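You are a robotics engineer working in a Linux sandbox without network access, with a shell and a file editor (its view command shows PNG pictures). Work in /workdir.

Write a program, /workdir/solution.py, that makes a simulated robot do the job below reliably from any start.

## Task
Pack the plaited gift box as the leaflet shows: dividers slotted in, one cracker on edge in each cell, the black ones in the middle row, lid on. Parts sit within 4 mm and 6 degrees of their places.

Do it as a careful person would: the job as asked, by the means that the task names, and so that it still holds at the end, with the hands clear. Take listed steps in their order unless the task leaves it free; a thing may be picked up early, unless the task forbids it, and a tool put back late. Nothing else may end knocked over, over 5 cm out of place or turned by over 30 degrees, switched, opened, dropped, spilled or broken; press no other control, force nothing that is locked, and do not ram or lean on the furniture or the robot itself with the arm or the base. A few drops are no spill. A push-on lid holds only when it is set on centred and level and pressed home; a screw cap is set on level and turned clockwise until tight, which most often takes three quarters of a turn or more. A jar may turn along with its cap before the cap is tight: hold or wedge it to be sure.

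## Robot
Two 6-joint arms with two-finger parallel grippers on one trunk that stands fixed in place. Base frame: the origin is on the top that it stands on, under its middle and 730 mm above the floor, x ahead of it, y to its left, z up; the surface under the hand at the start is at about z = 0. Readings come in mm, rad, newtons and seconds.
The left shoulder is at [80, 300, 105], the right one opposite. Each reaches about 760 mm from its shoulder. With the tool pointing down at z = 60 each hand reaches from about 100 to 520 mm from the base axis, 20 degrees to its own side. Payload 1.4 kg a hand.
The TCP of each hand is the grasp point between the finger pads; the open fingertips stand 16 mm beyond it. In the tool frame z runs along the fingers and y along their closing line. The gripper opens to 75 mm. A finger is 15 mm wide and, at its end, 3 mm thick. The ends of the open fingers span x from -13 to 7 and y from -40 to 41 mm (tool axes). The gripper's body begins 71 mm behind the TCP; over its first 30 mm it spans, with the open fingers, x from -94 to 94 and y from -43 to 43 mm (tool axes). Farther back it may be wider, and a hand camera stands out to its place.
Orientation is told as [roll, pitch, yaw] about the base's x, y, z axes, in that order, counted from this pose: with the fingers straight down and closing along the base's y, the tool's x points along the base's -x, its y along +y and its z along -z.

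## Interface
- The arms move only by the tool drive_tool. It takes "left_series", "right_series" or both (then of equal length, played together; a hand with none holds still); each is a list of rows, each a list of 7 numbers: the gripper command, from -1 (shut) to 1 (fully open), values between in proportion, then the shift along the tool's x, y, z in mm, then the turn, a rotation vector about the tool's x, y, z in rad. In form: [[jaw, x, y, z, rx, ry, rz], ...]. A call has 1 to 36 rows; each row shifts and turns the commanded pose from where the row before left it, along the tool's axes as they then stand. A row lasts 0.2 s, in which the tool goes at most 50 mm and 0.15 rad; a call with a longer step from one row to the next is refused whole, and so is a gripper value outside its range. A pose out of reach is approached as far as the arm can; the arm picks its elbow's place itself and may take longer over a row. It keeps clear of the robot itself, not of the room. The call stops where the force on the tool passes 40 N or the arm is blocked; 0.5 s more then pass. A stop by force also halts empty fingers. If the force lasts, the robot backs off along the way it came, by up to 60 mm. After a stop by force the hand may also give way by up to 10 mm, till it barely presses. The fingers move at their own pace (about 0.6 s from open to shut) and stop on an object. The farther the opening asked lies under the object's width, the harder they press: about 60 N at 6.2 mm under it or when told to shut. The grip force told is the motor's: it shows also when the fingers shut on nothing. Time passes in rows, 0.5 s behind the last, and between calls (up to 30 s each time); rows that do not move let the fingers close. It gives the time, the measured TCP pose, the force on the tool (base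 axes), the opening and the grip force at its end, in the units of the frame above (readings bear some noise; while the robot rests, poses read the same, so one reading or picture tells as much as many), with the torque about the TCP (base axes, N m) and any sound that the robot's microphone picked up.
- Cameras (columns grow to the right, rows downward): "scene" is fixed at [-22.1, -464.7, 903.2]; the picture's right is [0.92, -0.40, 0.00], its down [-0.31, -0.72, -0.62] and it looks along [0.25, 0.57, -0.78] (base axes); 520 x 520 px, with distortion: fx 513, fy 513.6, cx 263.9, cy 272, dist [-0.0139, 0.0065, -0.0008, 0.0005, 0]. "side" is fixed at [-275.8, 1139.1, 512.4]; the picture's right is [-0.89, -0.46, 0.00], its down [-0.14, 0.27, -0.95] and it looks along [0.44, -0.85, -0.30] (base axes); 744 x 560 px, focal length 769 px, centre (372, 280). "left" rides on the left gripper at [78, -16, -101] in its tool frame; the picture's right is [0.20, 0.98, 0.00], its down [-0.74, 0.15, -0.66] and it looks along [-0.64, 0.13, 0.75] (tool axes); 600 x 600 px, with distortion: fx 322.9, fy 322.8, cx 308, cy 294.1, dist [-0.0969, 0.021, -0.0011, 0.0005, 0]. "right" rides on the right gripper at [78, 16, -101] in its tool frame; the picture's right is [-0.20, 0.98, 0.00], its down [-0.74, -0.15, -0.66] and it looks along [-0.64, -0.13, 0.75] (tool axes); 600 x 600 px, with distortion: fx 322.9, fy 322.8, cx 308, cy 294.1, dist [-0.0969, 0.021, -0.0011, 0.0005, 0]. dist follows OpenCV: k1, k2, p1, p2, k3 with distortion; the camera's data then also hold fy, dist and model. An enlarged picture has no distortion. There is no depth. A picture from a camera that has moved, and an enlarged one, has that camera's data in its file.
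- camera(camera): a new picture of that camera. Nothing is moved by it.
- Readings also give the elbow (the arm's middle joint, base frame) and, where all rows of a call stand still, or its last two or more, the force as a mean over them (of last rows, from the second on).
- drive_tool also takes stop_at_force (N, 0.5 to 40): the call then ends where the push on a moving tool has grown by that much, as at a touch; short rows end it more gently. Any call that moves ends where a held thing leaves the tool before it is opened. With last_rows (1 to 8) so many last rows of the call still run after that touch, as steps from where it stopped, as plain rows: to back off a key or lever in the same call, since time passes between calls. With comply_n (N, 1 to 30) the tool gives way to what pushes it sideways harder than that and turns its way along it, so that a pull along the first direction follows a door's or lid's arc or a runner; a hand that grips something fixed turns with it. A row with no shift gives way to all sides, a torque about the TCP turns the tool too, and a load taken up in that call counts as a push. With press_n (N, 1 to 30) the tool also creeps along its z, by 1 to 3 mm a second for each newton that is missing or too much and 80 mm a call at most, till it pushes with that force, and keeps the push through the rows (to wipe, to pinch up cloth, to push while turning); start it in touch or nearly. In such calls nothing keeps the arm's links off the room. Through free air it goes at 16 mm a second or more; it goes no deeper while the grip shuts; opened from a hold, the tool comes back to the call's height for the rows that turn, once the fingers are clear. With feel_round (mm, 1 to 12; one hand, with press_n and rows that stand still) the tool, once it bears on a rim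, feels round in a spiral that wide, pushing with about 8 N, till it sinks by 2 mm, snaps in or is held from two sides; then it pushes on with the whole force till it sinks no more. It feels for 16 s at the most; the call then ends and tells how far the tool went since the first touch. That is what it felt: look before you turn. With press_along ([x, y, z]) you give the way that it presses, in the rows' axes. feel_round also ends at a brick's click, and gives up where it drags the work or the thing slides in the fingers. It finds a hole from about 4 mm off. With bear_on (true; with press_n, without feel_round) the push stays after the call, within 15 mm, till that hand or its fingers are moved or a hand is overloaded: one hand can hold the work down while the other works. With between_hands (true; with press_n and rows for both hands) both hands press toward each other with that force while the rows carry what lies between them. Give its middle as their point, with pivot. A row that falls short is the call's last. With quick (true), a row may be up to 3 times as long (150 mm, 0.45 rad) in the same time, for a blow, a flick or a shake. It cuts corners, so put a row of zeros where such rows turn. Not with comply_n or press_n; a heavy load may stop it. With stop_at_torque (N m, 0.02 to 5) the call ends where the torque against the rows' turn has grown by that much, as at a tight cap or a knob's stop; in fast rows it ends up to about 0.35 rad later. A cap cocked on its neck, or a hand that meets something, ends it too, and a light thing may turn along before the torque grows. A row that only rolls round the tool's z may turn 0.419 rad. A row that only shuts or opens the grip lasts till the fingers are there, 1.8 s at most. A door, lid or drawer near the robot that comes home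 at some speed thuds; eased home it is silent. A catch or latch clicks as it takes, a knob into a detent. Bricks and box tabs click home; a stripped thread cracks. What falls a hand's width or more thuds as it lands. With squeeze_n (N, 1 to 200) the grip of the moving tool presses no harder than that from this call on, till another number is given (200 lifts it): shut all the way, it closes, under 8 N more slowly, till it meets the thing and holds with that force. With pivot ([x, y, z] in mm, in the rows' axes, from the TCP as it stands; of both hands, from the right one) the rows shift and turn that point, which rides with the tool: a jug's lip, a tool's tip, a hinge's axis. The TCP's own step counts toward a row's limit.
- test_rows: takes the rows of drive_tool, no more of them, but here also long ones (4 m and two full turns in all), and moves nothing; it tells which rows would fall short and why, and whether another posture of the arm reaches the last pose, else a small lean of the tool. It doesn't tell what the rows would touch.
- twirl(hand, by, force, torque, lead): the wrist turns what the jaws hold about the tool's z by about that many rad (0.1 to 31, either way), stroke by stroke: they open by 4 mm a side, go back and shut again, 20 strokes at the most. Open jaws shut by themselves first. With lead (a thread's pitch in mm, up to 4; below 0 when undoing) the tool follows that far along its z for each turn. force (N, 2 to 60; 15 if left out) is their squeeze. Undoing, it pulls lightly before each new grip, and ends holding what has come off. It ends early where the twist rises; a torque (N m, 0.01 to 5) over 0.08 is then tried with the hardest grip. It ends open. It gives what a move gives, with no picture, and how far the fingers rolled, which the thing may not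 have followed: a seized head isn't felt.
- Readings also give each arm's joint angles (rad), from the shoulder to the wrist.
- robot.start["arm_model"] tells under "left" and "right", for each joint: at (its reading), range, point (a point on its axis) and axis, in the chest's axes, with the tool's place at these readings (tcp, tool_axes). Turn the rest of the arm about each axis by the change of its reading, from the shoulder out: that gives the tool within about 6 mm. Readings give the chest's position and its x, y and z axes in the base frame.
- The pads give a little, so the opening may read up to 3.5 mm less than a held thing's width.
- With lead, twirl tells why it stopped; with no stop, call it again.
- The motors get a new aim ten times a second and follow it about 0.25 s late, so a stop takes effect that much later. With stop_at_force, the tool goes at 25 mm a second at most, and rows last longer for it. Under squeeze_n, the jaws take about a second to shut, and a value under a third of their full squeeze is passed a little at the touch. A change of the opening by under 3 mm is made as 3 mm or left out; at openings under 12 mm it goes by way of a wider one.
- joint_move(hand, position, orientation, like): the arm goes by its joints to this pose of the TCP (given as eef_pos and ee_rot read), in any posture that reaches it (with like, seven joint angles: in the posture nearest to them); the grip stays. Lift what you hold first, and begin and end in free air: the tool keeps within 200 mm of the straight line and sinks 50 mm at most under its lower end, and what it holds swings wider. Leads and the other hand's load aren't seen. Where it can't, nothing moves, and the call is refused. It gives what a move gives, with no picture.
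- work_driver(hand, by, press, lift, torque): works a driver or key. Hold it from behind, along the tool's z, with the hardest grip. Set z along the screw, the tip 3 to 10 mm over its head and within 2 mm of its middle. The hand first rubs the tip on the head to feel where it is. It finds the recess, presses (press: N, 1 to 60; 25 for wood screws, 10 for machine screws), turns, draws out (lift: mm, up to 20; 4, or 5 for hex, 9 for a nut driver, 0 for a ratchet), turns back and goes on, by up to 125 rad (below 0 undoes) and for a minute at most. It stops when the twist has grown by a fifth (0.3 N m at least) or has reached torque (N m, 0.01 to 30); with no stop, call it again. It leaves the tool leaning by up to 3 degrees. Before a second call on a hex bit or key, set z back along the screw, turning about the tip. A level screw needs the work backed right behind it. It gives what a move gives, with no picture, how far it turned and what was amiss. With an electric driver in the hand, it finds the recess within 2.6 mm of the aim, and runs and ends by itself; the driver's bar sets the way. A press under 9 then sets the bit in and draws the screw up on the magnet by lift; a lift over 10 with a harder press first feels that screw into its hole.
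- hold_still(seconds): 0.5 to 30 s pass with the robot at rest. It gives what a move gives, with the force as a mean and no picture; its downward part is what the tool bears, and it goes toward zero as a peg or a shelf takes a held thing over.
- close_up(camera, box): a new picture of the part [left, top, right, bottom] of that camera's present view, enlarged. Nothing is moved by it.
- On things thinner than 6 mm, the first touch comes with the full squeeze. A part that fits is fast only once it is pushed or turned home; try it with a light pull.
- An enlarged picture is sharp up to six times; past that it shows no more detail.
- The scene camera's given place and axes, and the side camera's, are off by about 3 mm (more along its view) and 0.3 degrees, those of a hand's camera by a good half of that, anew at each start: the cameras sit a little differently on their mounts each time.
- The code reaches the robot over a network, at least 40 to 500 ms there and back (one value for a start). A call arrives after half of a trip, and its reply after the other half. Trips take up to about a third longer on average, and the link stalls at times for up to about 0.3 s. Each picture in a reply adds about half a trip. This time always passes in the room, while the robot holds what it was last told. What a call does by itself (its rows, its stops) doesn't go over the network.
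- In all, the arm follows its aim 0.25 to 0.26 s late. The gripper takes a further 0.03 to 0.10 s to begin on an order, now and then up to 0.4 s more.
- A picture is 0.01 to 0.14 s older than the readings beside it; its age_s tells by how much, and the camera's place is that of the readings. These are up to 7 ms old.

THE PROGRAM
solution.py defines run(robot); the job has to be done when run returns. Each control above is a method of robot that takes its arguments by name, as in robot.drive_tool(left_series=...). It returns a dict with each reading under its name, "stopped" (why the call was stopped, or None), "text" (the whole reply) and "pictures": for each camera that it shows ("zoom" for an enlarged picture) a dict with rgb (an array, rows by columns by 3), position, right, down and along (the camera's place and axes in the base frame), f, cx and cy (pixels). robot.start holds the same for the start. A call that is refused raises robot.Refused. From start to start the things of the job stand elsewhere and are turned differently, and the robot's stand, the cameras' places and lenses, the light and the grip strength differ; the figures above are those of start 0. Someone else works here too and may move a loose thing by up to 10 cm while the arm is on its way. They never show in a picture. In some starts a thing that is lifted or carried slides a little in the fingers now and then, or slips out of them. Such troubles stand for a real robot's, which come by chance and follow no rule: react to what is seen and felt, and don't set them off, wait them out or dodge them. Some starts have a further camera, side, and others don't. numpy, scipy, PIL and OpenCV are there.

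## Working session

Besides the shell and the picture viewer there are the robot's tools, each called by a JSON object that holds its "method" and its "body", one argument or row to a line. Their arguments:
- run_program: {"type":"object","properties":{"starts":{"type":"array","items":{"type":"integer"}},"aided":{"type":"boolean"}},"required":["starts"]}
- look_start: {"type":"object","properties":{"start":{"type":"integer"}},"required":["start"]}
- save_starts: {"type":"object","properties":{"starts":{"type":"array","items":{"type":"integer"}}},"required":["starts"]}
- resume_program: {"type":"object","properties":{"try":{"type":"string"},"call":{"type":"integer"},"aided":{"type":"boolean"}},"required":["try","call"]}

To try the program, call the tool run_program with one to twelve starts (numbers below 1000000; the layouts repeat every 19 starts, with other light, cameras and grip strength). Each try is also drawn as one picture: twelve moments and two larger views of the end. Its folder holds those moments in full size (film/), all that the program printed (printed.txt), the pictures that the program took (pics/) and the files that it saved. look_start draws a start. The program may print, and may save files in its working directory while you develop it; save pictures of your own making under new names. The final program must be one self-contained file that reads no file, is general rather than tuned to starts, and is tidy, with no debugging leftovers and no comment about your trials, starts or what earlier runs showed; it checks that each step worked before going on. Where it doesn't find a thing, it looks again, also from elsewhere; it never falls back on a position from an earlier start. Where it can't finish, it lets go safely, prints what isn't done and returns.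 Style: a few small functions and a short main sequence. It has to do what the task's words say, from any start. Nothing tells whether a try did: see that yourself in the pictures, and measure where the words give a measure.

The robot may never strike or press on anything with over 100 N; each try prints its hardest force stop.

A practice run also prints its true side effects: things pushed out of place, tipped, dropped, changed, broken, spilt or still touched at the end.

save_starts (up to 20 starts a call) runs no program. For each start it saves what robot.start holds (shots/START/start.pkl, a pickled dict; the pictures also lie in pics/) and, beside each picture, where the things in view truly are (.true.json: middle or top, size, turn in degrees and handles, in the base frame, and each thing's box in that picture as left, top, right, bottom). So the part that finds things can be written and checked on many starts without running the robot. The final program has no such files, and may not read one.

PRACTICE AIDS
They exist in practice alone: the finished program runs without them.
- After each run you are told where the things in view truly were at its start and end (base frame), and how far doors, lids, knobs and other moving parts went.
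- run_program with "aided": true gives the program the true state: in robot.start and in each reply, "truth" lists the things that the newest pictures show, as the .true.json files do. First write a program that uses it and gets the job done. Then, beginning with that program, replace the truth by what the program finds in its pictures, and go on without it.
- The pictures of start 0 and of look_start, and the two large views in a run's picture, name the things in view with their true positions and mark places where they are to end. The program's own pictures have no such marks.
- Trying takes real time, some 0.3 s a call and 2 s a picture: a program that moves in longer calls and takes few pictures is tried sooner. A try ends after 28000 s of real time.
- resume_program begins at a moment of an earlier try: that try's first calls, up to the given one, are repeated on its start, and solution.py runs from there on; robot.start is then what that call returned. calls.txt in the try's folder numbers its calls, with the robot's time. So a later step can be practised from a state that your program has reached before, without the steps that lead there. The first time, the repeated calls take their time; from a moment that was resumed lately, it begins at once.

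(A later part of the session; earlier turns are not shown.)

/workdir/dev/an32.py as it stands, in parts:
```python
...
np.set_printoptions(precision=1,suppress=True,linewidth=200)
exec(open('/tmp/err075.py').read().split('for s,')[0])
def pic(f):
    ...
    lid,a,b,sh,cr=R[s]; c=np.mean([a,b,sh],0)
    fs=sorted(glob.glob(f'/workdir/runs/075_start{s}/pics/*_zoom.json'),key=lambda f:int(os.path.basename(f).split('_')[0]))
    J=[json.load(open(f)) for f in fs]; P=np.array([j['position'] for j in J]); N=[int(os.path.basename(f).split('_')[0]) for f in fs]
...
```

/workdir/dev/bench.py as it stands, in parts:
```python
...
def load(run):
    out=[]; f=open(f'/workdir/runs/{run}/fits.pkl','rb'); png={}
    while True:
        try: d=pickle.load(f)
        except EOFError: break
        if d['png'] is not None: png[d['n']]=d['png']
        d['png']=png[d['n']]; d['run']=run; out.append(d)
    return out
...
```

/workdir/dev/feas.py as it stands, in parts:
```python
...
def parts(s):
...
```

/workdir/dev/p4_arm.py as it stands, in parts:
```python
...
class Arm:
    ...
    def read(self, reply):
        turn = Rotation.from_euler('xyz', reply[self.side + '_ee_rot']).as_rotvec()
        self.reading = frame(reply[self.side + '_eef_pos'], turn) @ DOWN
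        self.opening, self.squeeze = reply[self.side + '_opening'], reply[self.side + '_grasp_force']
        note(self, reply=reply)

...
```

{"method": "run_program", "body": {
  "starts": [452,453,454,455,456,457,458,471,472,473,474,475]
}}

```text
start 452: the program ran to its end; ended at 1377 s after 936 calls; force stops 0; side effects: none; picture: runs/076_start452/film.png
truly, at the start (base frame, mm): plaited lid middle [456.0, -377.0, 36.0], turned 81.0 degrees; long cream divider middle [450.0, -138.0, 27.0], turned -92.0 degrees; long cream divider middle [488.0, -139.0, 27.0], turned -92.0 degrees; short brown divider middle [412.0, -137.0, 27.0], turned -92.0 degrees; black fried cracker middle [239.0, -180.0, 38.0], turned -63.0 degrees; yellow fried cracker middle [289.0, -154.0, 38.0], turned -63.0 degrees; pink fried cracker middle [339.0, -128.0, 38.0], turned -63.0 degrees; pink fried cracker middle [138.0, -570.0, 38.0], turned -119.0 degrees; black fried cracker middle [188.0, -597.0, 38.0], turned -119.0 degrees; yellow fried cracker middle [237.0, -624.0, 38.0], turned -119.0 degrees; blue gear bridge middle [405.0, 311.0, 19.0], turned -90.0 degrees; spinner base middle [295.0, 311.0, 77.0], turned -90.0 degrees; green axle cap middle [480.0, 240.0, 9.0], turned -90.0 degrees; plaited gift box middle [290.0, -380.0, 32.0], turned -90.0 degrees; small yellow gear middle [485.0, 170.0, 12.0], turned -90.0 degrees; slotted block middle [450.0, -138.0, 9.0], turned -92.0 degrees
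truly, at the end (base frame, mm): plaited lid middle [291.0, -381.0, 78.0], turned 90.0 degrees; long cream divider middle [308.0, -381.0, 32.0], turned 90.0 degrees; long cream divider middle [273.0, -381.0, 32.0], turned 90.0 degrees; short brown divider middle [290.0, -380.0, 32.0], turned -180.0 degrees; black fried cracker middle [291.0, -340.0, 44.0], turned -90.0 degrees; yellow fried cracker middle [325.0, -341.0, 44.0], turned -90.0 degrees; pink fried cracker middle [256.0, -341.0, 44.0], turned -90.0 degrees; pink fried cracker middle [256.0, -422.0, 44.0], turned -90.0 degrees; black fried cracker middle [290.0, -421.0, 44.0], turned -90.0 degrees; yellow fried cracker middle [326.0, -419.0, 44.0], turned -90.0 degrees

start 453: the program ran to its end; ended at 1201 s after 886 calls; force stops 0; side effects: none; picture: runs/076_start453/film.png
truly, at the start (base frame, mm): plaited lid middle [420.0, -230.0, 36.0], turned -90.0 degrees; long cream divider middle [385.0, 186.0, 27.0], turned -93.0 degrees; long cream divider middle [423.0, 184.0, 27.0], turned -93.0 degrees; short brown divider middle [347.0, 188.0, 27.0], turned -93.0 degrees; black fried cracker middle [172.0, 220.0, 38.0], turned -112.0 degrees; yellow fried cracker middle [224.0, 199.0, 38.0], turned -112.0 degrees; pink fried cracker middle [276.0, 178.0, 38.0], turned -112.0 degrees; pink fried cracker middle [206.0, -266.0, 38.0], turned -70.0 degrees; black fried cracker middle [258.0, -247.0, 38.0], turned -70.0 degrees; yellow fried cracker middle [311.0, -227.0, 38.0], turned -70.0 degrees; clear lid middle [395.0, 390.0, 13.0], turned -90.0 degrees; slotted block middle [385.0, 186.0, 9.0], turned -93.0 degrees; cooling stand middle [258.0, -247.0, 17.0],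 turned -70.0 degrees; orange crank wheel middle [258.0, 345.0, 23.0], turned -90.0 degrees; white gear middle [270.0, 440.0, 6.0], turned -90.0 degrees; cooling stand middle [224.0, 199.0, 17.0], turned -112.0 degrees
truly, at the end (base frame, mm): plaited lid middle [241.0, -31.0, 78.0], turned -90.0 degrees; long cream divider middle [258.0, -29.0, 32.0], turned -90.0 degrees; long cream divider middle [223.0, -30.0, 32.0], turned -90.0 degrees; short brown divider middle [241.0, -30.0, 32.0], turned 0.0 degrees; black fried cracker middle [241.0, 11.0, 44.0], turned -89.0 degrees; yellow fried cracker middle [275.0, 10.0, 44.0], turned -90.0 degrees; pink fried cracker middle [206.0, 9.0, 44.0], turned -90.0 degrees; pink fried cracker middle [207.0, -69.0, 44.0], turned 91.0 degrees; black fried cracker middle [241.0, -70.0, 44.0], turned 91.0 degrees; yellow fried cracker middle [277.0, -69.0, 44.0], turned 90.0 degrees

start 454: the program ran to its end; ended at 1470 s after 883 calls; force stops 0; side effects: none; picture: runs/076_start454/film.png
truly, at the start (base frame, mm): plaited lid middle [441.0, -96.0, 36.0], turned -96.0 degrees; long cream divider middle [449.0, 204.0, 27.0], turned -99.0 degrees; long cream divider middle [486.0, 199.0, 27.0], turned -99.0 degrees; short brown divider middle [411.0, 210.0, 27.0], turned -99.0 degrees; black fried cracker middle [180.0, 247.0, 38.0], turned -93.0 degrees; yellow fried cracker middle [236.0, 244.0, 38.0], turned -93.0 degrees; pink fried cracker middle [292.0, 241.0, 38.0], turned -93.0 degrees; pink fried cracker middle [173.0, -175.0, 38.0], turned -93.0 degrees; black fried cracker middle [228.0, -178.0, 38.0], turned -93.0 degrees; yellow fried cracker middle [284.0, -181.0,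 38.0], turned -93.0 degrees; slotted block middle [449.0, 204.0, 9.0], turned -99.0 degrees; orange crank wheel middle [308.0, 395.0, 23.0], turned -90.0 degrees; clear lid middle [445.0, 440.0, 13.0], turned -90.0 degrees; cooling stand middle [236.0, 244.0, 17.0], turned -93.0 degrees; brass bush middle [235.0, 420.0, 5.0], turned -90.0 degrees; cooling stand middle [228.0, -178.0, 17.0], turned -93.0 degrees
truly, at the end (base frame, mm): plaited lid middle [290.0, 18.0, 78.0], turned -90.0 degrees; long cream divider middle [308.0, 19.0, 32.0], turned -90.0 degrees; long cream divider middle [273.0, 19.0, 32.0], turned -90.0 degrees; short brown divider middle [290.0, 19.0, 32.0], turned 0.0 degrees; black fried cracker middle [290.0, 58.0, 43.0], turned -90.0 degrees; yellow fried cracker middle [326.0, 59.0, 43.0], turned -90.0 degrees; pink fried cracker middle [255.0, 58.0, 44.0], turned -90.0 degrees; pink fried cracker middle [256.0, -22.0, 44.0], turned -90.0 degrees; black fried cracker middle [289.0, -19.0, 44.0], turned -90.0 degrees; yellow fried cracker middle [326.0, -20.0, 43.0], turned -90.0 degrees

start 455: the program ran to its end; ended at 1436 s after 862 calls; force stops 0; side effects: none; picture: runs/076_start455/film.png
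truly, at the start (base frame, mm): plaited lid middle [420.0, -230.0, 36.0], turned -90.0 degrees; long cream divider middle [405.0, 144.0, 27.0], turned -96.0 degrees; long cream divider middle [443.0, 140.0, 27.0], turned -96.0 degrees; short brown divider middle [367.0, 148.0, 27.0], turned -96.0 degrees; black fried cracker middle [184.0, 181.0, 38.0], turned -66.0 degrees; yellow fried cracker middle [235.0, 204.0, 38.0], turned -66.0 degrees; pink fried cracker middle [286.0, 226.0, 38.0], turned -66.0 degrees; pink fried cracker middle [211.0, -221.0, 38.0], turned -84.0 degrees; black fried cracker middle [266.0, -215.0, 38.0], turned -84.0 degrees; yellow fried cracker middle [322.0, -210.0, 38.0], turned -84.0 degrees; clear lid middle [395.0, 390.0, 13.0], turned -90.0 degrees; orange crank wheel middle [258.0, 345.0, 23.0], turned -90.0 degrees; slotted block middle [405.0, 144.0, 9.0], turned -96.0 degrees; cooling stand middle [266.0, -215.0, 17.0], turned -84.0 degrees; cooling stand middle [235.0, 204.0, 17.0], turned -66.0 degrees; white gear middle [270.0, 440.0, 6.0], turned -90.0 degrees
truly, at the end (base frame, mm): plaited lid middle [241.0, -32.0, 78.0], turned -90.0 degrees; long cream divider middle [259.0, -30.0, 32.0], turned -90.0 degrees; long cream divider middle [224.0, -30.0, 32.0], turned -90.0 degrees; short brown divider middle [242.0, -31.0, 32.0], turned 0.0 degrees; black fried cracker middle [240.0, 9.0, 44.0], turned -90.0 degrees; yellow fried cracker middle [276.0, 8.0, 43.0], turned -90.0 degrees; pink fried cracker middle [203.0, -72.0, 44.0], turned -90.0 degrees; pink fried cracker middle [206.0, 11.0, 44.0], turned -90.0 degrees; black fried cracker middle [242.0, -70.0, 44.0], turned -90.0 degrees; yellow fried cracker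 middle [276.0, -70.0, 44.0], turned -90.0 degrees

start 456: the program ran to its end; ended at 1101 s after 825 calls; force stops 0; side effects: none; picture: runs/076_start456/film.png
truly, at the start (base frame, mm): plaited lid middle [433.0, -148.0, 36.0], turned -78.0 degrees; long cream divider middle [449.0, 294.0, 27.0], turned -95.0 degrees; long cream divider middle [487.0, 290.0, 27.0], turned -95.0 degrees; short brown divider middle [411.0, 297.0, 27.0], turned -95.0 degrees; black fried cracker middle [149.0, 237.0, 38.0], turned -73.0 degrees; yellow fried cracker middle [202.0, 254.0, 38.0], turned -73.0 degrees; pink fried cracker middle [255.0, 271.0, 38.0], turned -73.0 degrees; pink fried cracker middle [134.0, -159.0, 38.0], turned -60.0 degrees; black fried cracker middle [183.0, -131.0, 38.0], turned -60.0 degrees; yellow fried cracker middle [231.0, -102.0, 38.0], turned -60.0 degrees; slotted block middle [449.0, 294.0, 9.0], turned -95.0 degrees; orange crank wheel middle [308.0, 445.0, 23.0], turned -90.0 degrees; cooling stand middle [202.0, 254.0, 17.0], turned -73.0 degrees; clear lid middle [445.0, 490.0, 13.0], turned -90.0 degrees; brass bush middle [235.0, 470.0, 5.0], turned -90.0 degrees; plaited gift box middle [290.0, 70.0, 32.0], turned -90.0 degrees
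truly, at the end (base frame, mm): plaited lid middle [290.0, 68.0, 78.0], turned -90.0 degrees; long cream divider middle [307.0, 68.0, 32.0], turned 90.0 degrees; long cream divider middle [272.0, 69.0, 32.0], turned 90.0 degrees; short brown divider middle [289.0, 69.0, 32.0], turned 180.0 degrees; black fried cracker middle [289.0, 109.0, 44.0], turned -90.0 degrees; yellow fried cracker middle [324.0, 109.0, 44.0], turned -90.0 degrees; pink fried cracker middle [255.0, 108.0, 44.0], turned -90.0 degrees; pink fried cracker middle [256.0, 28.0, 44.0], turned -90.0 degrees; black fried cracker middle [290.0, 30.0, 44.0], turned -90.0 degrees; yellow fried cracker middle [324.0, 30.0, 44.0], turned -90.0 degrees

start 457: the program ran to its end; ended at 3202 s after 1706 calls; force stops 0; side effects: none; picture: runs/076_start457/film.png
truly, at the start (base frame, mm): plaited lid middle [448.0, -90.0, 36.0], turned -80.0 degrees; long cream divider middle [439.0, 143.0, 27.0], turned -94.0 degrees; long cream divider middle [477.0, 141.0, 27.0], turned -94.0 degrees; short brown divider middle [401.0, 145.0, 27.0], turned -94.0 degrees; black fried cracker middle [176.0, 124.0, 38.0], turned -53.0 degrees; yellow fried cracker middle [221.0, 158.0, 38.0], turned -53.0 degrees; pink fried cracker middle [266.0, 191.0, 38.0], turned -53.0 degrees; pink fried cracker middle [190.0, -185.0, 38.0], turned -116.0 degrees; black fried cracker middle [240.0, -210.0, 38.0], turned -116.0 degrees; yellow fried cracker middle [290.0, -235.0, 38.0], turned -116.0 degrees; orange crank wheel middle [308.0, 345.0, 23.0], turned -90.0 degrees; clear lid middle [445.0, 390.0, 13.0], turned -90.0 degrees; slotted block middle [439.0, 143.0, 9.0], turned -94.0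 degrees; white gear middle [320.0, 440.0, 6.0], turned -90.0 degrees; cooling stand middle [240.0, -210.0, 17.0], turned -116.0 degrees; brass bush middle [235.0, 370.0, 5.0], turned -90.0 degrees
truly, at the end (base frame, mm): plaited lid middle [292.0, -30.0, 78.0], turned -90.0 degrees; long cream divider middle [309.0, -32.0, 32.0], turned -90.0 degrees; long cream divider middle [274.0, -32.0, 32.0], turned -90.0 degrees; short brown divider middle [291.0, -31.0, 32.0], turned 1.0 degrees; black fried cracker middle [291.0, 9.0, 44.0], turned -90.0 degrees; yellow fried cracker middle [326.0, 9.0, 44.0], turned -90.0 degrees; pink fried cracker middle [257.0, -71.0, 44.0], turned -89.0 degrees; black fried cracker middle [290.0, -74.0, 44.0], turned -90.0 degrees; yellow fried cracker middle [325.0, -73.0, 44.0], turned -90.0 degrees
Trouble with the black part: it slips out of the fingers.
Trouble with the black part: it slips out of the fingers.
Trouble with the black part: it slips out of the fingers.
Trouble with the black part: the fingers shut on nothing.
Trouble with the black part: it does not go in.
Trouble with the black part: it slips out of the fingers.
Trouble with the yellow part: it slips out of the fingers.

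start 458: the program ran to its end; ended at 1195 s after 913 calls; force stops 0; side effects: none; picture: runs/076_start458/film.png
truly, at the start (base frame, mm): plaited lid middle [457.0, -212.0, 36.0], turned -92.0 degrees; long cream divider middle [461.0, 15.0, 27.0], turned -84.0 degrees; long cream divider middle [499.0, 19.0, 27.0], turned -84.0 degrees; short brown divider middle [423.0, 11.0, 27.0], turned -84.0 degrees; black fried cracker middle [239.0, 162.0, 38.0], turned -104.0 degrees; yellow fried cracker middle [293.0, 148.0, 38.0], turned -104.0 degrees; pink fried cracker middle [348.0, 135.0, 38.0], turned -104.0 degrees; pink fried cracker middle [225.0, -293.0, 38.0], turned -71.0 degrees; black fried cracker middle [278.0, -276.0, 38.0], turned -71.0 degrees; yellow fried cracker middle [332.0, -258.0, 38.0], turned -71.0 degrees; clear lid middle [445.0, 340.0, 13.0], turned -90.0 degrees; orange crank wheel middle [308.0, 295.0, 23.0], turned -90.0 degrees; white gear middle [320.0, 390.0, 6.0], turned -90.0 degrees; cooling stand middle [278.0, -276.0, 17.0], turned -71.0 degrees; brass bush middle [235.0, 320.0, 5.0], turned -90.0 degrees; cooling stand middle [293.0, 148.0, 17.0], turned -104.0 degrees
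truly, at the end (base frame, mm): plaited lid middle [292.0, -81.0, 78.0], turned -90.0 degrees; long cream divider middle [309.0, -79.0, 32.0], turned -90.0 degrees; long cream divider middle [274.0, -79.0, 32.0], turned -90.0 degrees; short brown divider middle [292.0, -79.0, 32.0], turned 0.0 degrees; black fried cracker middle [291.0, -40.0, 44.0], turned -90.0 degrees; yellow fried cracker middle [326.0, -38.0, 44.0], turned -90.0 degrees; pink fried cracker middle [255.0, -40.0, 44.0], turned -90.0 degrees; pink fried cracker middle [254.0, -120.0, 44.0], turned 90.0 degrees; black fried cracker middle [291.0, -119.0, 44.0], turned 90.0 degrees; yellow fried cracker middle [326.0, -120.0, 44.0], turned 90.0 degrees

start 471: the program ran to its end; ended at 1588 s after 864 calls; force stops 0; side effects: none; picture: runs/076_start471/film.png
truly, at the start (base frame, mm): plaited lid middle [456.0, -377.0, 36.0], turned 81.0 degrees; long cream divider middle [450.0, -138.0, 27.0], turned -92.0 degrees; long cream divider middle [488.0, -139.0, 27.0], turned -92.0 degrees; short brown divider middle [412.0, -137.0, 27.0], turned -92.0 degrees; black fried cracker middle [239.0, -180.0, 38.0], turned -63.0 degrees; yellow fried cracker middle [289.0, -154.0, 38.0], turned -63.0 degrees; pink fried cracker middle [339.0, -128.0, 38.0], turned -63.0 degrees; pink fried cracker middle [138.0, -570.0, 38.0], turned -119.0 degrees; black fried cracker middle [188.0, -597.0, 38.0], turned -119.0 degrees; yellow fried cracker middle [237.0, -624.0, 38.0], turned -119.0 degrees; blue gear bridge middle [405.0, 311.0, 19.0], turned -90.0 degrees; spinner base middle [295.0, 311.0, 77.0], turned -90.0 degrees; green axle cap middle [480.0, 240.0, 9.0],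 turned -90.0 degrees; plaited gift box middle [290.0, -380.0, 32.0], turned -90.0 degrees; small yellow gear middle [485.0, 170.0, 12.0], turned -90.0 degrees; slotted block middle [450.0, -138.0, 9.0], turned -92.0 degrees
truly, at the end (base frame, mm): plaited lid middle [290.0, -381.0, 78.0], turned 90.0 degrees; long cream divider middle [308.0, -380.0, 32.0], turned 90.0 degrees; long cream divider middle [273.0, -380.0, 32.0], turned 90.0 degrees; short brown divider middle [290.0, -379.0, 32.0], turned -180.0 degrees; black fried cracker middle [290.0, -341.0, 44.0], turned -90.0 degrees; yellow fried cracker middle [326.0, -342.0, 44.0], turned -90.0 degrees; pink fried cracker middle [255.0, -341.0, 44.0], turned -90.0 degrees; pink fried cracker middle [256.0, -422.0, 44.0], turned -90.0 degrees; black fried cracker middle [291.0, -422.0, 44.0], turned -89.0 degrees; yellow fried cracker middle [325.0, -421.0, 44.0], turned -90.0 degrees
Trouble with the lid part: it slips out of the fingers.

start 472: the program ran to its end; ended at 1194 s after 821 calls; force stops 0; side effects: none; picture: runs/076_start472/film.png
truly, at the start (base frame, mm): plaited lid middle [420.0, -230.0, 36.0], turned -90.0 degrees; long cream divider middle [385.0, 186.0, 27.0], turned -93.0 degrees; long cream divider middle [423.0, 184.0, 27.0], turned -93.0 degrees; short brown divider middle [347.0, 188.0, 27.0], turned -93.0 degrees; black fried cracker middle [172.0, 220.0, 38.0], turned -112.0 degrees; yellow fried cracker middle [224.0, 199.0, 38.0], turned -112.0 degrees; pink fried cracker middle [276.0, 178.0, 38.0], turned -112.0 degrees; pink fried cracker middle [206.0, -266.0, 38.0], turned -70.0 degrees; black fried cracker middle [258.0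, -247.0, 38.0], turned -70.0 degrees; yellow fried cracker middle [311.0, -227.0, 38.0], turned -70.0 degrees; clear lid middle [395.0, 390.0, 13.0], turned -90.0 degrees; slotted block middle [385.0, 186.0, 9.0], turned -93.0 degrees; cooling stand middle [258.0, -247.0, 17.0], turned -70.0 degrees; orange crank wheel middle [258.0, 345.0, 23.0], turned -90.0 degrees; white gear middle [270.0, 440.0, 6.0], turned -90.0 degrees; cooling stand middle [224.0, 199.0, 17.0], turned -112.0 degrees
truly, at the end (base frame, mm): plaited lid middle [242.0, -32.0, 78.0], turned -90.0 degrees; long cream divider middle [258.0, -31.0, 32.0], turned -90.0 degrees; long cream divider middle [223.0, -31.0, 32.0], turned -90.0 degrees; short brown divider middle [241.0, -31.0, 32.0], turned 0.0 degrees; black fried cracker middle [241.0, 9.0, 44.0], turned -90.0 degrees; yellow fried cracker middle [276.0, 8.0, 44.0], turned -90.0 degrees; pink fried cracker middle [206.0, 9.0, 44.0], turned -90.0 degrees; pink fried cracker middle [205.0, -72.0, 44.0], turned 90.0 degrees; black fried cracker middle [241.0, -71.0, 44.0], turned 90.0 degrees; yellow fried cracker middle [276.0, -69.0, 44.0], turned 90.0 degrees

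start 473: the program ran to its end; ended at 1183 s after 851 calls; force stops 0; side effects: none; picture: runs/076_start473/film.png
truly, at the start (base frame, mm): plaited lid middle [441.0, -96.0, 36.0], turned -96.0 degrees; long cream divider middle [449.0, 204.0, 27.0], turned -99.0 degrees; long cream divider middle [486.0, 199.0, 27.0], turned -99.0 degrees; short brown divider middle [411.0, 210.0, 27.0], turned -99.0 degrees; black fried cracker middle [180.0, 247.0, 38.0], turned -93.0 degrees; yellow fried cracker middle [236.0, 244.0, 38.0], turned -93.0 degrees; pink fried cracker middle [292.0, 241.0, 38.0], turned -93.0 degrees; pink fried cracker middle [173.0, -175.0, 38.0], turned -93.0 degrees; black fried cracker middle [228.0, -178.0, 38.0], turned -93.0 degrees; yellow fried cracker middle [284.0, -181.0, 38.0], turned -93.0 degrees; slotted block middle [449.0, 204.0, 9.0], turned -99.0 degrees; orange crank wheel middle [308.0, 395.0, 23.0], turned -90.0 degrees; clear lid middle [445.0, 440.0, 13.0], turned -90.0 degrees; cooling stand middle [236.0, 244.0, 17.0], turned -93.0 degrees; brass bush middle [235.0, 420.0, 5.0], turned -90.0 degrees; cooling stand middle [228.0, -178.0, 17.0], turned -93.0 degrees
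truly, at the end (base frame, mm): plaited lid middle [291.0, 18.0, 78.0], turned -90.0 degrees; long cream divider middle [307.0, 19.0, 32.0], turned -90.0 degrees; long cream divider middle [272.0, 19.0, 32.0], turned -90.0 degrees; short brown divider middle [289.0, 18.0, 32.0], turned 0.0 degrees; black fried cracker middle [291.0, 58.0, 44.0], turned -90.0 degrees; yellow fried cracker middle [324.0, 60.0, 44.0], turned -90.0 degrees; pink fried cracker middle [255.0, 59.0, 44.0], turned -90.0 degrees; pink fried cracker middle [256.0, -22.0, 44.0], turned -90.0 degrees; black fried cracker middle [289.0, -21.0, 44.0], turned -91.0 degrees; yellow fried cracker middle [325.0, -21.0, 44.0], turned -90.0 degrees

start 474: the program ran to its end; ended at 1150 s after 822 calls; force stops 0; side effects: none; picture: runs/076_start474/film.png
truly, at the start (base frame, mm): plaited lid middle [420.0, -230.0, 36.0], turned -90.0 degrees; long cream divider middle [405.0, 144.0, 27.0], turned -96.0 degrees; long cream divider middle [443.0, 140.0, 27.0], turned -96.0 degrees; short brown divider middle [367.0, 148.0, 27.0], turned -96.0 degrees; black fried cracker middle [184.0, 181.0, 38.0], turned -66.0 degrees; yellow fried cracker middle [235.0, 204.0, 38.0], turned -66.0 degrees; pink fried cracker middle [286.0, 226.0, 38.0], turned -66.0 degrees; pink fried cracker middle [211.0, -221.0, 38.0], turned -84.0 degrees; black fried cracker middle [266.0, -215.0, 38.0], turned -84.0 degrees; yellow fried cracker middle [322.0, -210.0, 38.0], turned -84.0 degrees; clear lid middle [395.0, 390.0, 13.0], turned -90.0 degrees; orange crank wheel middle [258.0, 345.0, 23.0], turned -90.0 degrees; slotted block middle [405.0, 144.0, 9.0], turned -96.0 degrees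; cooling stand middle [266.0, -215.0, 17.0], turned -84.0 degrees; cooling stand middle [235.0, 204.0, 17.0], turned -66.0 degrees; white gear middle [270.0, 440.0, 6.0], turned -90.0 degrees
truly, at the end (base frame, mm): plaited lid middle [241.0, -32.0, 78.0], turned -90.0 degrees; long cream divider middle [258.0, -30.0, 32.0], turned -90.0 degrees; long cream divider middle [224.0, -30.0, 32.0], turned -90.0 degrees; short brown divider middle [241.0, -30.0, 32.0], turned 0.0 degrees; black fried cracker middle [242.0, 9.0, 44.0], turned -90.0 degrees; yellow fried cracker middle [275.0, 10.0, 44.0], turned -90.0 degrees; pink fried cracker middle [205.0, -70.0, 44.0], turned -90.0 degrees; pink fried cracker middle [206.0, 13.0, 44.0], turned -90.0 degrees; black fried cracker middle [241.0, -71.0, 44.0], turned -90.0 degrees; yellow fried cracker middle [275.0, -71.0, 44.0], turned -90.0 degrees

start 475: the program ran to its end; ended at 1218 s after 903 calls; force stops 0; side effects: none; picture: runs/076_start475/film.png
truly, at the start (base frame, mm): plaited lid middle [433.0, -148.0, 36.0], turned -78.0 degrees; long cream divider middle [449.0, 294.0, 27.0], turned -95.0 degrees; long cream divider middle [487.0, 290.0, 27.0], turned -95.0 degrees; short brown divider middle [411.0, 297.0, 27.0], turned -95.0 degrees; black fried cracker middle [149.0, 237.0, 38.0], turned -73.0 degrees; yellow fried cracker middle [202.0, 254.0, 38.0], turned -73.0 degrees; pink fried cracker middle [255.0, 271.0, 38.0], turned -73.0 degrees; pink fried cracker middle [134.0, -159.0, 38.0], turned -60.0 degrees; black fried cracker middle [183.0, -131.0, 38.0], turned -60.0 degrees; yellow fried cracker middle [231.0, -102.0, 38.0], turned -60.0 degrees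; slotted block middle [449.0, 294.0, 9.0], turned -95.0 degrees; orange crank wheel middle [308.0, 445.0, 23.0], turned -90.0 degrees; cooling stand middle [202.0, 254.0, 17.0], turned -73.0 degrees; clear lid middle [445.0, 490.0, 13.0], turned -90.0 degrees; brass bush middle [235.0, 470.0, 5.0], turned -90.0 degrees; plaited gift box middle [290.0, 70.0, 32.0], turned -90.0 degrees
truly, at the end (base frame, mm): plaited lid middle [291.0, 68.0, 78.0], turned -90.0 degrees; long cream divider middle [307.0, 68.0, 32.0], turned 90.0 degrees; long cream divider middle [272.0, 68.0, 32.0], turned 90.0 degrees; short brown divider middle [289.0, 68.0, 32.0], turned -180.0 degrees; black fried cracker middle [290.0, 108.0, 44.0], turned -89.0 degrees; yellow fried cracker middle [326.0, 109.0, 44.0], turned -90.0 degrees; pink fried cracker middle [255.0, 109.0, 44.0], turned -90.0 degrees; pink fried cracker middle [255.0, 28.0, 44.0], turned -89.0 degrees; black fried cracker middle [290.0, 30.0, 44.0], turned -90.0 degrees; yellow fried cracker middle [324.0, 30.0, 44.0], turned -90.0 degrees
```

```bash
cd /workdir; cat > /tmp/err076.py <<'E'
import numpy as np
R={452:[(291,-381),(308,-381),(273,-381),(290,-380),dict(b=[(291,-340),(290,-421)],y=[(325,-341),(326,-419)],p=[(256,-341),(256,-422)])],
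453:[(241,-31),(258,-29),(223,-30),(241,-30),dict(b=[(241,11),(241,-70)],y=[(275,10),(277,-69)],p=[(206,9),(207,-69)])],
454:[(290,18),(308,19),(273,19),(290,19),dict(b=[(290,58),(289,-19)],y=[(326,59),(326,-20)],p=[(255,58),(256,-22)])],
455:[(241,-32),(259,-30),(224,-30),(242,-31),dict(b=[(240,9),(242,-70)],y=[(276,8),(276,-70)],p=[(203,-72),(206,11)])],
456:[(290,68),(307,68),(272,69),(289,69),dict(b=[(289,109),(290,30)],y=[(324,109),(324,30)],p=[(255,108),(256,28)])],
457:[(292,-30),(309,-32),(274,-32),(291,-31),dict(b=[(291,9),(290,-74)],y=[(326,9),(325,-73)],p=[(257,-71)])],
458:[(292,-81),(309,-79),(274,-79),(292,-79),dict(b=[(291,-40),(291,-119)],y=[(326,-38),(326,-120)],p=[(255,-40),(254,-120)])],
471:[(290,-381),(308,-380),(273,-380),(290,-379),dict(b=[(290,-341),(291,-422)],y=[(326,-342),(325,-421)],p=[(255,-341),(256,-422)])],
472:[(242,-32),(258,-31),(223,-31),(241,-31),dict(b=[(241,9),(241,-71)],y=[(276,8),(276,-69)],p=[(206,9),(205,-72)])],
473:[(291,18),(307,19),(272,19),(289,18),dict(b=[(291,58),(289,-21)],y=[(324,60),(325,-21)],p=[(255,59),(256,-22)])],
474:[(241,-32),(258,-30),(224,-30),(241,-30),dict(b=[(242,9),(241,-71)],y=[(275,10),(275,-71)],p=[(205,-70),(206,13)])],
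475:[(291,68),(307,68),(272,68),(289,68),dict(b=[(290,108),(290,30)],y=[(326,109),(324,30)],p=[(255,109),(255,28)])]}
for s,(lid,a,b,sh,cr) in R.items():
    for label,c in (('div',np.mean([a,b,sh],0)),('all',np.mean([a,b,sh,lid],0))):
        e=sorted([(round(float(np.hypot(x-c[0]-dict(b=0,y=35,p=-35)[k],abs(y-c[1])-40.25)),1),k) for k in cr for x,y in cr[k]],reverse=True)
        print(s,label,c.round(1),e[:3],end=' | ')
    print()
E
python3 /tmp/err076.py
```

```text
452 div [ 290.3 -380.7] [(2.0, 'y'), (1.3, 'p'), (0.9, 'p')] | 452 all [ 290.5 -380.8] [(2.1, 'y'), (1.1, 'p'), (0.7, 'y')] | 
453 div [240.7 -29.7] [(1.6, 'y'), (1.6, 'p'), (1.6, 'p')] | 453 all [240.8 -30. ] [(1.8, 'y'), (1.8, 'p'), (1.3, 'p')] | 
454 div [290.3  19. ] [(2.6, 'b'), (1.4, 'y'), (1.3, 'p')] | 454 all [290.2  18.8] [(2.8, 'b'), (1.7, 'y'), (1.0, 'p')] | 
455 div [241.7 -30.3] [(3.9, 'p'), (2.0, 'y'), (1.9, 'b')] | 455 all [241.5 -30.8] [(3.6, 'p'), (1.6, 'y'), (1.6, 'p')] | 
456 div [289.3  68.7] [(1.7, 'p'), (1.7, 'b'), (1.6, 'y')] | 456 all [289.5  68.5] [(1.8, 'y'), (1.8, 'b'), (1.5, 'p')] | 
457 div [291.3 -31.7] [(2.5, 'b'), (1.7, 'y'), (1.1, 'p')] | 457 all [291.5 -31.2] [(2.9, 'b'), (2.1, 'y'), (0.7, 'p')] | 
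458 div [291.7 -79. ] [(2.8, 'p'), (2.1, 'p'), (1.4, 'b')] | 458 all [291.8 -79.5] [(2.8, 'p'), (1.9, 'p'), (1.5, 'y')] | 
471 div [ 290.3 -379.7] [(2.7, 'y'), (2.2, 'p'), (2.2, 'b')] | 471 all [ 290.2 -380. ] [(2.4, 'y'), (1.9, 'p'), (1.9, 'b')] | 
472 div [240.7 -31. ] [(2.3, 'y'), (1.3, 'y'), (1.0, 'p')] | 472 all [241.  -31.2] [(2.5, 'y'), (1.1, 'p'), (1.0, 'y')] | 
473 div [289.3  18.7] [(1.9, 'b'), (1.7, 'p'), (1.1, 'y')] | 473 all [289.8  18.5] [(1.5, 'y'), (1.5, 'b'), (1.3, 'p')] | 
474 div [241. -30.] [(2.8, 'p'), (1.6, 'b'), (1.2, 'y')] | 474 all [241.  -30.5] [(3.2, 'p'), (1.2, 'p'), (1.2, 'b')] | 
475 div [289.3  68. ] [(2.3, 'y'), (2.3, 'b'), (1.8, 'y')] | 475 all [289.8  68. ] [(2.4, 'y'), (2.3, 'b'), (1.5, 'y')] | 
```

View /workdir/runs/076_start457/film.png

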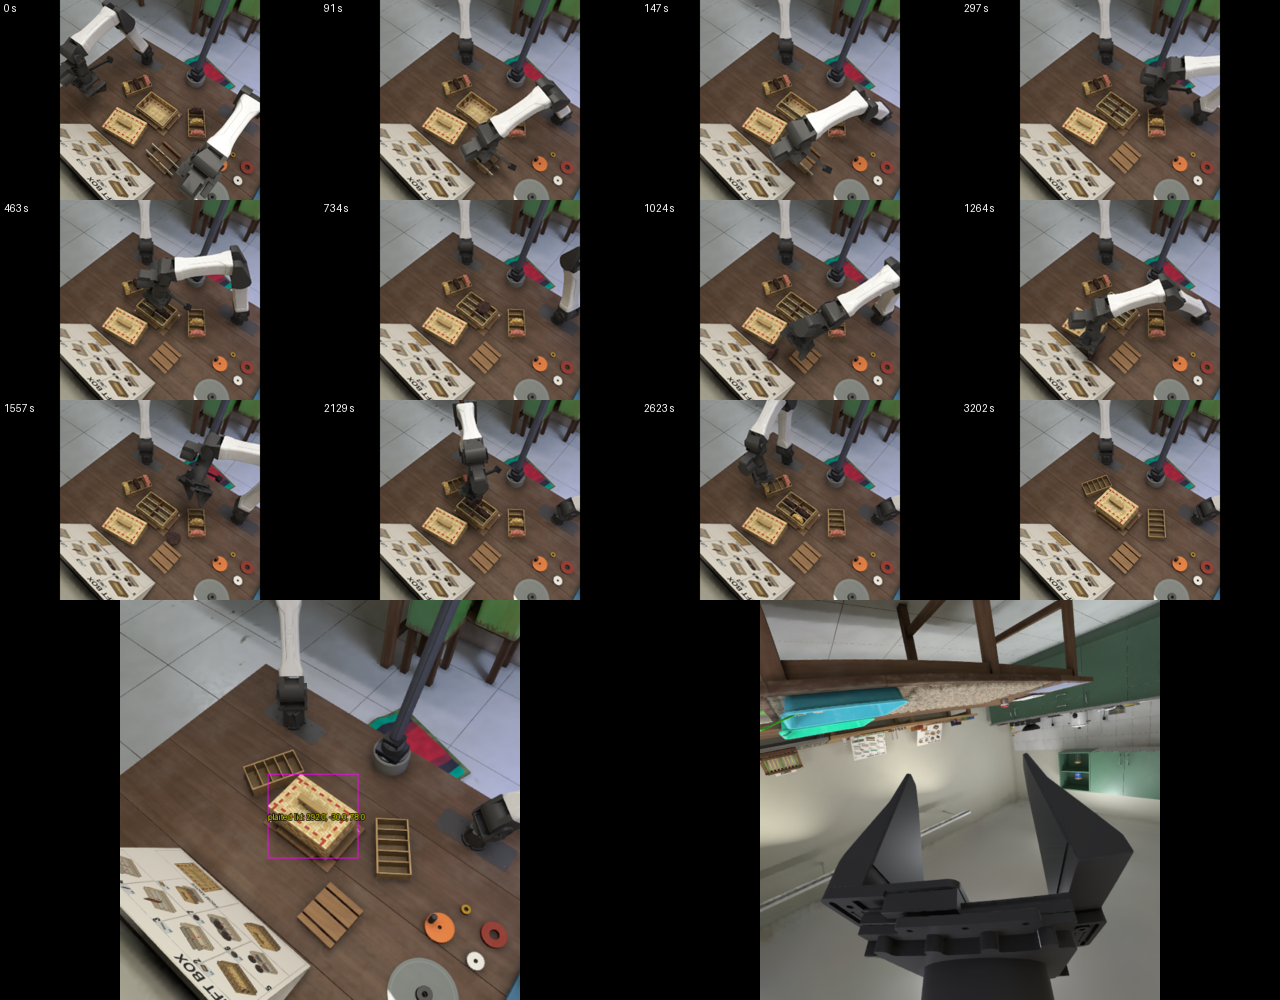

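View /workdir/runs/076_start471/film.png

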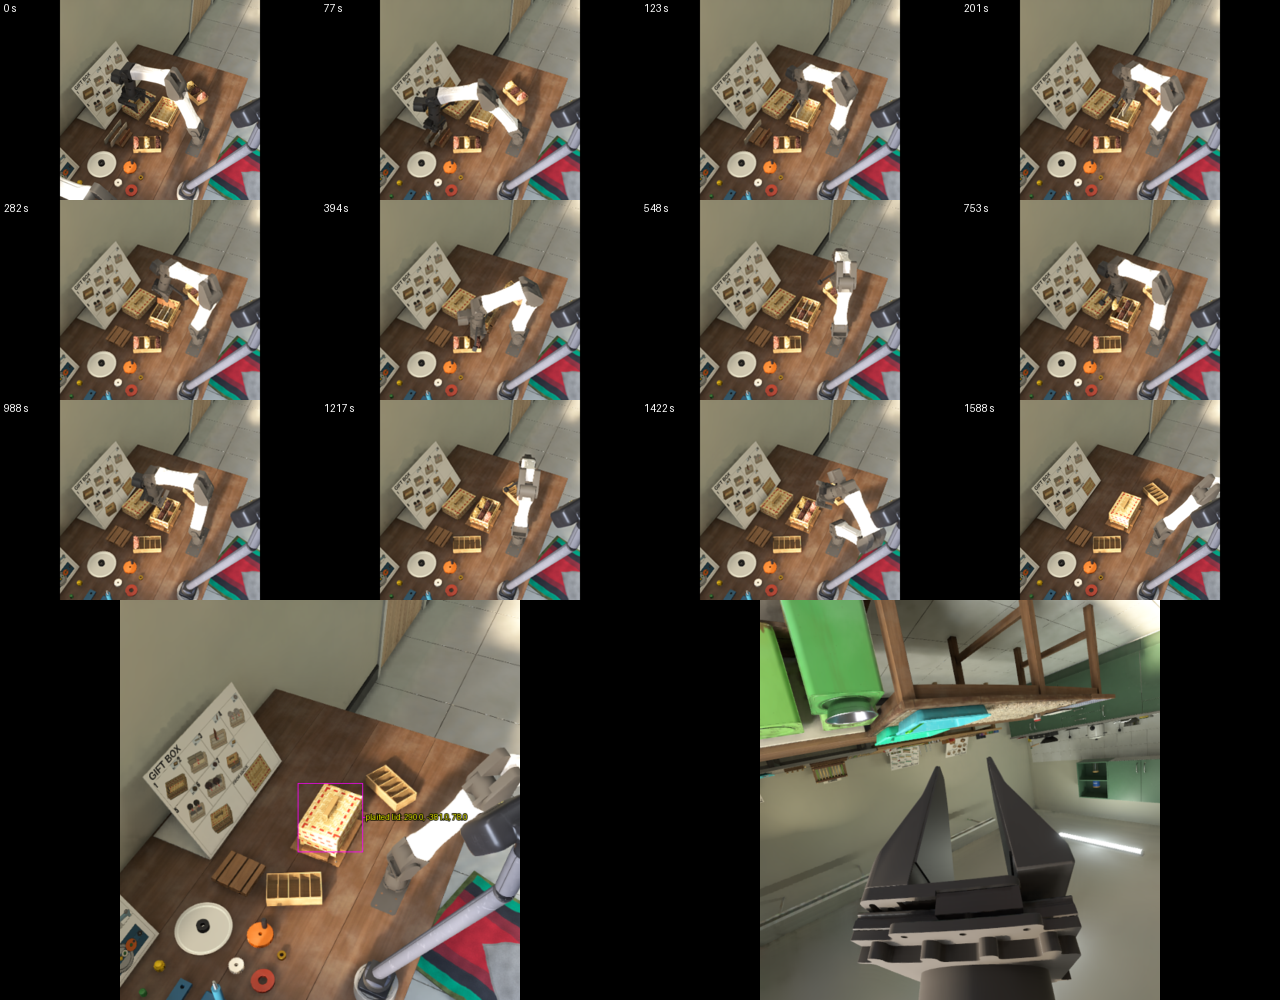

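```bash
cd /workdir; sed 's#/tmp/err075.py#/tmp/err076.py#; s#075_start#076_start#' dev/an32.py > dev/an33.py; python3 - <<'E'
s=open('/workdir/dev/an33.py').read()
s=s.replace("    seen=[]\n","    seen=[]\n    if s==457: seen=parts[3:7]; trip=trip[-2:]\n")
open('/workdir/dev/an33.py','w').write(s)
E
(timeout 570 python3 dev/an33.py 457 474 > /tmp/a1.txt 2>&1 &  timeout 570 python3 dev/an33.py 455 458 > /tmp/a2.txt 2>&1; wait); cat /tmp/a1.txt /tmp/a2.txt
```

```text
457 triples [271, 371, 452, 556, 654, 917, 1055, 1125, 1231, 1330, 1404, 1509, 1607, 1702]
   1607 pink [-35.   40.2] est [0.8 1.4 0.3] score 0.50 true None
   1702 pink [-35.  -40.2] est [ 1.8 -0.6  0.2] score 0.55 true [0.7 0.9]
474 triples [296, 395, 497, 598, 695, 795]
   296 black [ 0.  40.2] est [0.7 0.8 0.5] score 0.44 true [ 1.  -1.2]
   395 black [  0.  -40.2] est [0.2 1.  0.1] score 0.43 true [ 0.  -0.8]
   497 yellow [35.  40.2] est [ 1.  -2.5  0.2] score 0.32 true [-1.  -0.2]
   598 yellow [ 35.  -40.2] est [-0.5 -0.9  0. ] score 0.28 true [-1.  -0.8]
   695 pink [-35.   40.2] est [0.8 2.  0.5] score 0.47 true [0.  2.8]
   795 pink [-35.  -40.2] est [-0.3  2.3 -0.2] score 0.47 true [-1.   0.2]
455 triples [299, 398, 500, 606, 738, 842]
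   299 black [ 0.  40.2] est [-0.1  0.7 -0.3] score 0.49 true [-1.7 -0.9]
   398 black [  0.  -40.2] est [1.1 1.4 0.5] score 0.42 true [0.3 0.6]
   500 yellow [35.  40.2] est [ 0.7 -1.6 -0.5] score 0.35 true [-0.7 -1.9]
   606 yellow [ 35.  -40.2] est [ 0.6 -0.5  0.3] score 0.29 true [-0.7  0.6]
   738 pink [-35.   40.2] est [0.6 2.  0.3] score 0.46 true [-0.7  1.1]
   842 pink [-35.  -40.2] est [-2.3 -0.7  0.2] score 0.47 true [-3.7 -1.4]
458 triples [353, 458, 555, 653, 759, 891]
   353 black [ 0.  40.2] est [ 1.  -0.2 -0.3] score 0.50 true [-0.7 -1.2]
   458 black [  0.  -40.2] est [-0.   0.1 -0.3] score 0.40 true [-0.7  0.2]
   555 yellow [35.  40.2] est [1.7 1.9 0.4] score 0.36 true [-0.7  0.8]
   653 yellow [ 35.  -40.2] est [-0.3 -0.7  0.3] score 0.30 true [-0.7 -0.8]
   759 pink [-35.   40.2] est [ 0.3 -0.7 -0.3] score 0.46 true [-1.7 -1.2]
   891 pink [-35.  -40.2] est [-2.2 -1.  -0.4] score 0.44 true [-2.7 -0.8]
```

```bash
cd /workdir; sed -n 318,342p solution.py >/dev/null; grep -n "def grips" -A14 solution.py | head -30; python3 - <<'E'
import glob,json,os
fs=sorted(glob.glob('runs/076_start457/pics/*_zoom.json'),key=lambda f:int(os.path.basename(f).split('_')[0]))
out=[]
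for f in fs:
    n=int(os.path.basename(f).split('_')[0]); j=json.load(open(f))
    if 180<n<1420: out.append(f"{n}:{','.join(str(round(v)) for v in j['position'])}")
print(' '.join(out))
E
grep -n hold_still runs/076_start457/calls.txt
```

```text
259:def grips(spots, width, tilts=(-0.3, 0, 0.3), packs=False, merit=0):
260-    """Grips with the fingertips at these poses, whose y is the closing line and whose z is the way back."""
261-    return [Grip(way @ spot @ frame(turn=(0, -tilt, 0)) @ DOWN @ frame((1.5, 0, -16)), (way @ spot)[:3, 2], width,
262-                 min(width + slack, 75), packs, merit + slack / 30 - abs(tilt - 0.2 * packs))
263-            for way in BOTH_WAYS for spot in spots for tilt in tilts for slack in (20, 11.5)]
264-
265-
266-def either_end(x, y, z, turn):
267-    return [frame((end * x, y, z), turn) @ way for end in (-1, 1) for way in BOTH_WAYS]
268-
269-
270-def divider_grips(x, z, tilt, half):
271-    """By the faces from above; else by the edges, square or aslant, or by the faces from below or from an end."""
272-    return (grips([frame((x, 0, z))], 3, np.arange(-0.1, tilt + 0.01, 0.05), packs=True)
273-            + grips(either_end(half * 0.72, 5.5, 22, (np.pi / 2, 0, 0)), 44)
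--
619:    def grips(self):
620-        """Whether something is between the fingers; a slack grip is read a second time."""
621-        if self.opening > 0.8 and self.squeeze < 0.8:
622-            self.read(self.robot.hold_still(seconds=1.5))
623-        return self.opening > 0.8 and self.squeeze > 0.8
624-
625-    def links(self, q):
626-        """Poses of the shoulder, elbow, wrist and tool at these joint angles."""
627-        shoulder = upright(self.base, q[0]) @ frame((20, 0, 0), (0, q[1], 0))
628-        elbow = shoulder @ frame((0, 0, UPPER_ARM), (0, q[2] - ELBOW_BEND, 0))
629-        wrist = elbow @ frame((FOREARM, 0, 0), (0, q[3] + ELBOW_BEND - np.pi, 0))
630-        roll = wrist @ frame((0, 0, -WRIST), (q[4] - np.pi / 2, 0, 0)) @ upright((0, 0, 0), q[5])
631-        return shoulder, elbow, wrist, roll @ frame(TOOL_REACH) @ DOWN
632-
181:183,-53,196 183:183,-53,192 185:184,-52,188 187:185,-52,181 189:185,-52,178 191:185,-52,172 194:185,-52,164 196:185,-51,156 198:185,-51,153 200:185,-51,147 203:185,-52,168 207:96,191,197 208:96,191,197 210:94,193,187 212:94,192,182 214:93,191,174 216:94,191,168 219:94,191,160 221:93,191,152 253:93,191,152 260:232,121,318 263:64,139,206 267:281,268,196 271:298,-2,287 272:298,-2,288 275:182,188,155 276:182,188,155 280:87,-18,191 281:87,-18,191 284:258,108,197 285:258,108,197 288:263,106,197 290:262,108,190 292:262,108,184 294:262,106,176 296:261,106,169 298:261,106,164 330:261,106,164 333:264,107,250 334:264,107,250 336:266,108,237 338:268,108,230 340:267,109,223 342:266,109,218 344:266,108,218 346:266,108,209 349:265,107,207 351:264,107,205 353:263,108,202 355:264,108,188 357:265,107,184 359:266,108,179 361:266,108,172 363:266,108,170 365:266,108,164 371:299,-2,297 372:299,-2,297 375:188,195,164 376:188,195,164 379:90,-12,200 380:90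,-12,200 384:269,108,197 386:273,106,196 388:273,106,191 390:272,107,183 392:273,105,176 394:272,104,170 396:272,105,164 427:271,105,164 434:226,109,321 437:55,126,209 440:272,257,198 444:626,281,888 445:626,281,888 446:626,281,888 447:626,281,888 452:264,-24,290 453:264,-24,290 457:96,-131,170 458:96,-131,170 461:280,-230,169 462:280,-230,169 469:188,-8,216 471:193,-18,217 473:190,-21,209 475:190,-20,205 477:191,-20,194 479:191,-22,188 481:191,-22,182 487:192,-22,182 494:240,8,370 495:240,8,370 497:243,10,346 499:247,17,333 501:252,24,318 503:254,26,310 505:254,27,310 507:256,30,300 509:257,34,297 511:259,36,290 537:258,37,288 544:309,136,321 548:114,-1,219 552:354,285,200 556:401,9,259 557:401,9,259 560:412,213,156 561:412,213,156 565:316,96,173 566:316,96,173 569:400,-12,178 571:397,-21,163 573:391,-25,150 575:385,-26,150 577:382,-26,142 579:377,-29,136 581:376,-29,129 644:394,86,321 648:487,281,208 651:229,22,207 654:404,2,256 655:404,2,256 658:419,210,155 659:419,210,155 663:324,96,174 664:324,96,174 667:401,-18,170 669:390,-27,146 671:386,-31,144 673:385,-31,139 675:382,-33,130 677:380,-34,124 679:384,-31,118 718:386,-30,119 724:221,-352,219 725:221,-352,219 726:163,-53,210 727:163,-53,210 728:221,-352,219 735:265,137,216 736:265,137,216 738:267,140,207 740:267,140,200 742:268,139,194 744:267,140,187 746:267,140,184 748:267,139,181 750:266,140,179 752:267,139,200 754:267,139,207 756:267,139,200 758:267,138,192 760:266,138,188 762:266,138,184 764:266,138,180 766:266,139,179 768:267,139,202 770:267,140,206 772:266,142,200 774:268,142,192 776:267,142,188 778:267,141,184 780:265,140,181 782:266,141,180 784:266,141,202 786:268,137,207 788:266,137,200 790:266,136,193 792:266,136,188 795:266,137,184 797:267,137,181 799:266,138,179 801:268,137,202 803:266,140,205 805:266,141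,200 807:266,141,194 809:265,141,187 811:265,141,184 813:265,140,182 815:265,141,179 817:266,140,200 819:268,138,206 821:269,138,201 823:269,138,192 825:268,138,187 827:268,139,185 829:268,138,181 831:268,138,180 833:268,138,201 835:267,138,205 837:265,137,201 839:264,138,194 841:265,138,187 843:265,138,183 845:265,138,181 847:265,138,180 849:265,138,203 851:269,140,206 853:269,141,199 855:269,140,193 858:268,140,188 860:268,140,184 862:268,139,180 864:268,139,180 866:267,139,202 868:266,141,204 870:266,142,201 872:269,144,193 874:268,143,187 876:266,143,183 878:266,142,180 880:266,141,179 882:267,141,202 884:267,136,207 886:266,136,200 888:267,135,193 890:266,135,186 892:267,135,185 894:266,136,180 896:266,136,179 898:268,135,201 900:308,66,286 907:240,198,325 911:77,130,208 914:201,353,196 917:355,114,263 918:355,113,263 921:238,310,139 922:238,310,139 925:156,18,151 926:156,18,151 929:266,75,212 931:275,75,158 933:273,77,145 935:274,76,140 937:274,77,133 939:273,77,125 947:275,76,120 953:222,0,340 954:222,0,340 956:236,6,318 958:248,10,297 960:254,16,286 962:258,19,276 964:260,20,273 966:262,25,267 968:266,28,258 970:267,30,256 1001:267,31,252 1010:258,275,251 1011:258,275,251 1012:195,-17,224 1013:195,-17,224 1014:258,275,251 1018:280,-96,241 1019:280,-96,241 1021:282,-96,233 1023:283,-97,225 1025:284,-95,219 1027:283,-95,213 1029:283,-95,211 1031:282,-94,207 1033:283,-94,205 1036:283,-94,197 1038:283,-93,197 1040:282,-94,187 1042:282,-94,182 1044:282,-93,178 1046:282,-94,169 1048:283,-94,166 1050:284,-94,162 1055:307,-14,288 1056:307,-14,288 1059:89,-8,167 1060:89,-8,167 1063:310,-211,171 1064:310,-211,171 1067:190,-300,191 1068:190,-300,191 1070:188,-298,191 1072:185,-299,184 1074:188,-298,179 1076:188,-298,169 1078:188,-298,164 1080:188,-298,157 1111:188,-298,156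 1116:68,-214,279 1119:102,-384,251 1122:28,-322,223 1125:163,-205,258 1126:163,-205,258 1129:84,-276,222 1130:84,-276,222 1133:47,-195,181 1134:47,-195,181 1138:184,-306,193 1140:185,-299,184 1142:183,-299,174 1144:181,-297,169 1146:181,-298,160 1148:181,-298,154 1150:182,-299,148 1180:182,-299,146 1186:268,284,221 1187:268,284,221 1188:191,-17,242 1189:191,-17,242 1190:268,284,221 1195:283,-172,239 1196:283,-172,239 1198:282,-175,227 1200:281,-175,219 1202:281,-175,214 1204:282,-174,209 1206:281,-175,204 1208:282,-174,200 1210:282,-174,198 1212:282,-174,193 1214:281,-174,187 1216:281,-174,182 1218:281,-174,176 1220:281,-174,169 1222:281,-174,163 1224:281,-174,160 1226:281,-174,160 1231:217,-114,272 1232:217,-114,272 1235:306,-287,159 1236:306,-287,159 1239:82,-83,164 1240:82,-83,164 1247:141,225,191 1248:141,225,191 1250:140,226,186 1252:140,227,179 1254:140,226,174 1256:139,225,165 1258:139,225,159 1260:139,225,152 1290:140,225,151 1293:299,108,240 1294:299,108,240 1296:301,108,230 1298:303,108,220 1300:303,108,214 1302:302,108,210 1304:302,108,207 1306:302,107,203 1308:301,108,198 1310:301,107,194 1312:301,107,191 1314:301,107,184 1316:300,107,176 1318:302,107,172 1320:302,107,166 1322:301,107,157 1324:301,108,156 1330:334,-4,293 1331:334,-4,293 1334:221,196,165 1335:221,196,165 1338:119,-28,189 1339:119,-28,189 1346:243,-331,199 1347:243,-331,199 1349:237,-324,190 1351:237,-322,183 1353:236,-322,176 1355:235,-322,168 1357:236,-322,161 1359:236,-322,154 1390:236,-323,154 1395:117,-159,275 1398:70,-378,200 1401:43,-212,214 1404:315,-262,268 1405:315,-262,268 1408:121,-148,157 1409:121,-148,157 1412:178,-403,174 1413:178,-403,174 1416:236,-329,184 1418:234,-331,181
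225:225 368.7 s hold_still
388:388 687.6 s hold_still
491:491 946.2 s hold_still
587:587 1136.5 s hold_still
1051:1051 1950.7 s hold_still
1325:1325 2498.1 s hold_still
```

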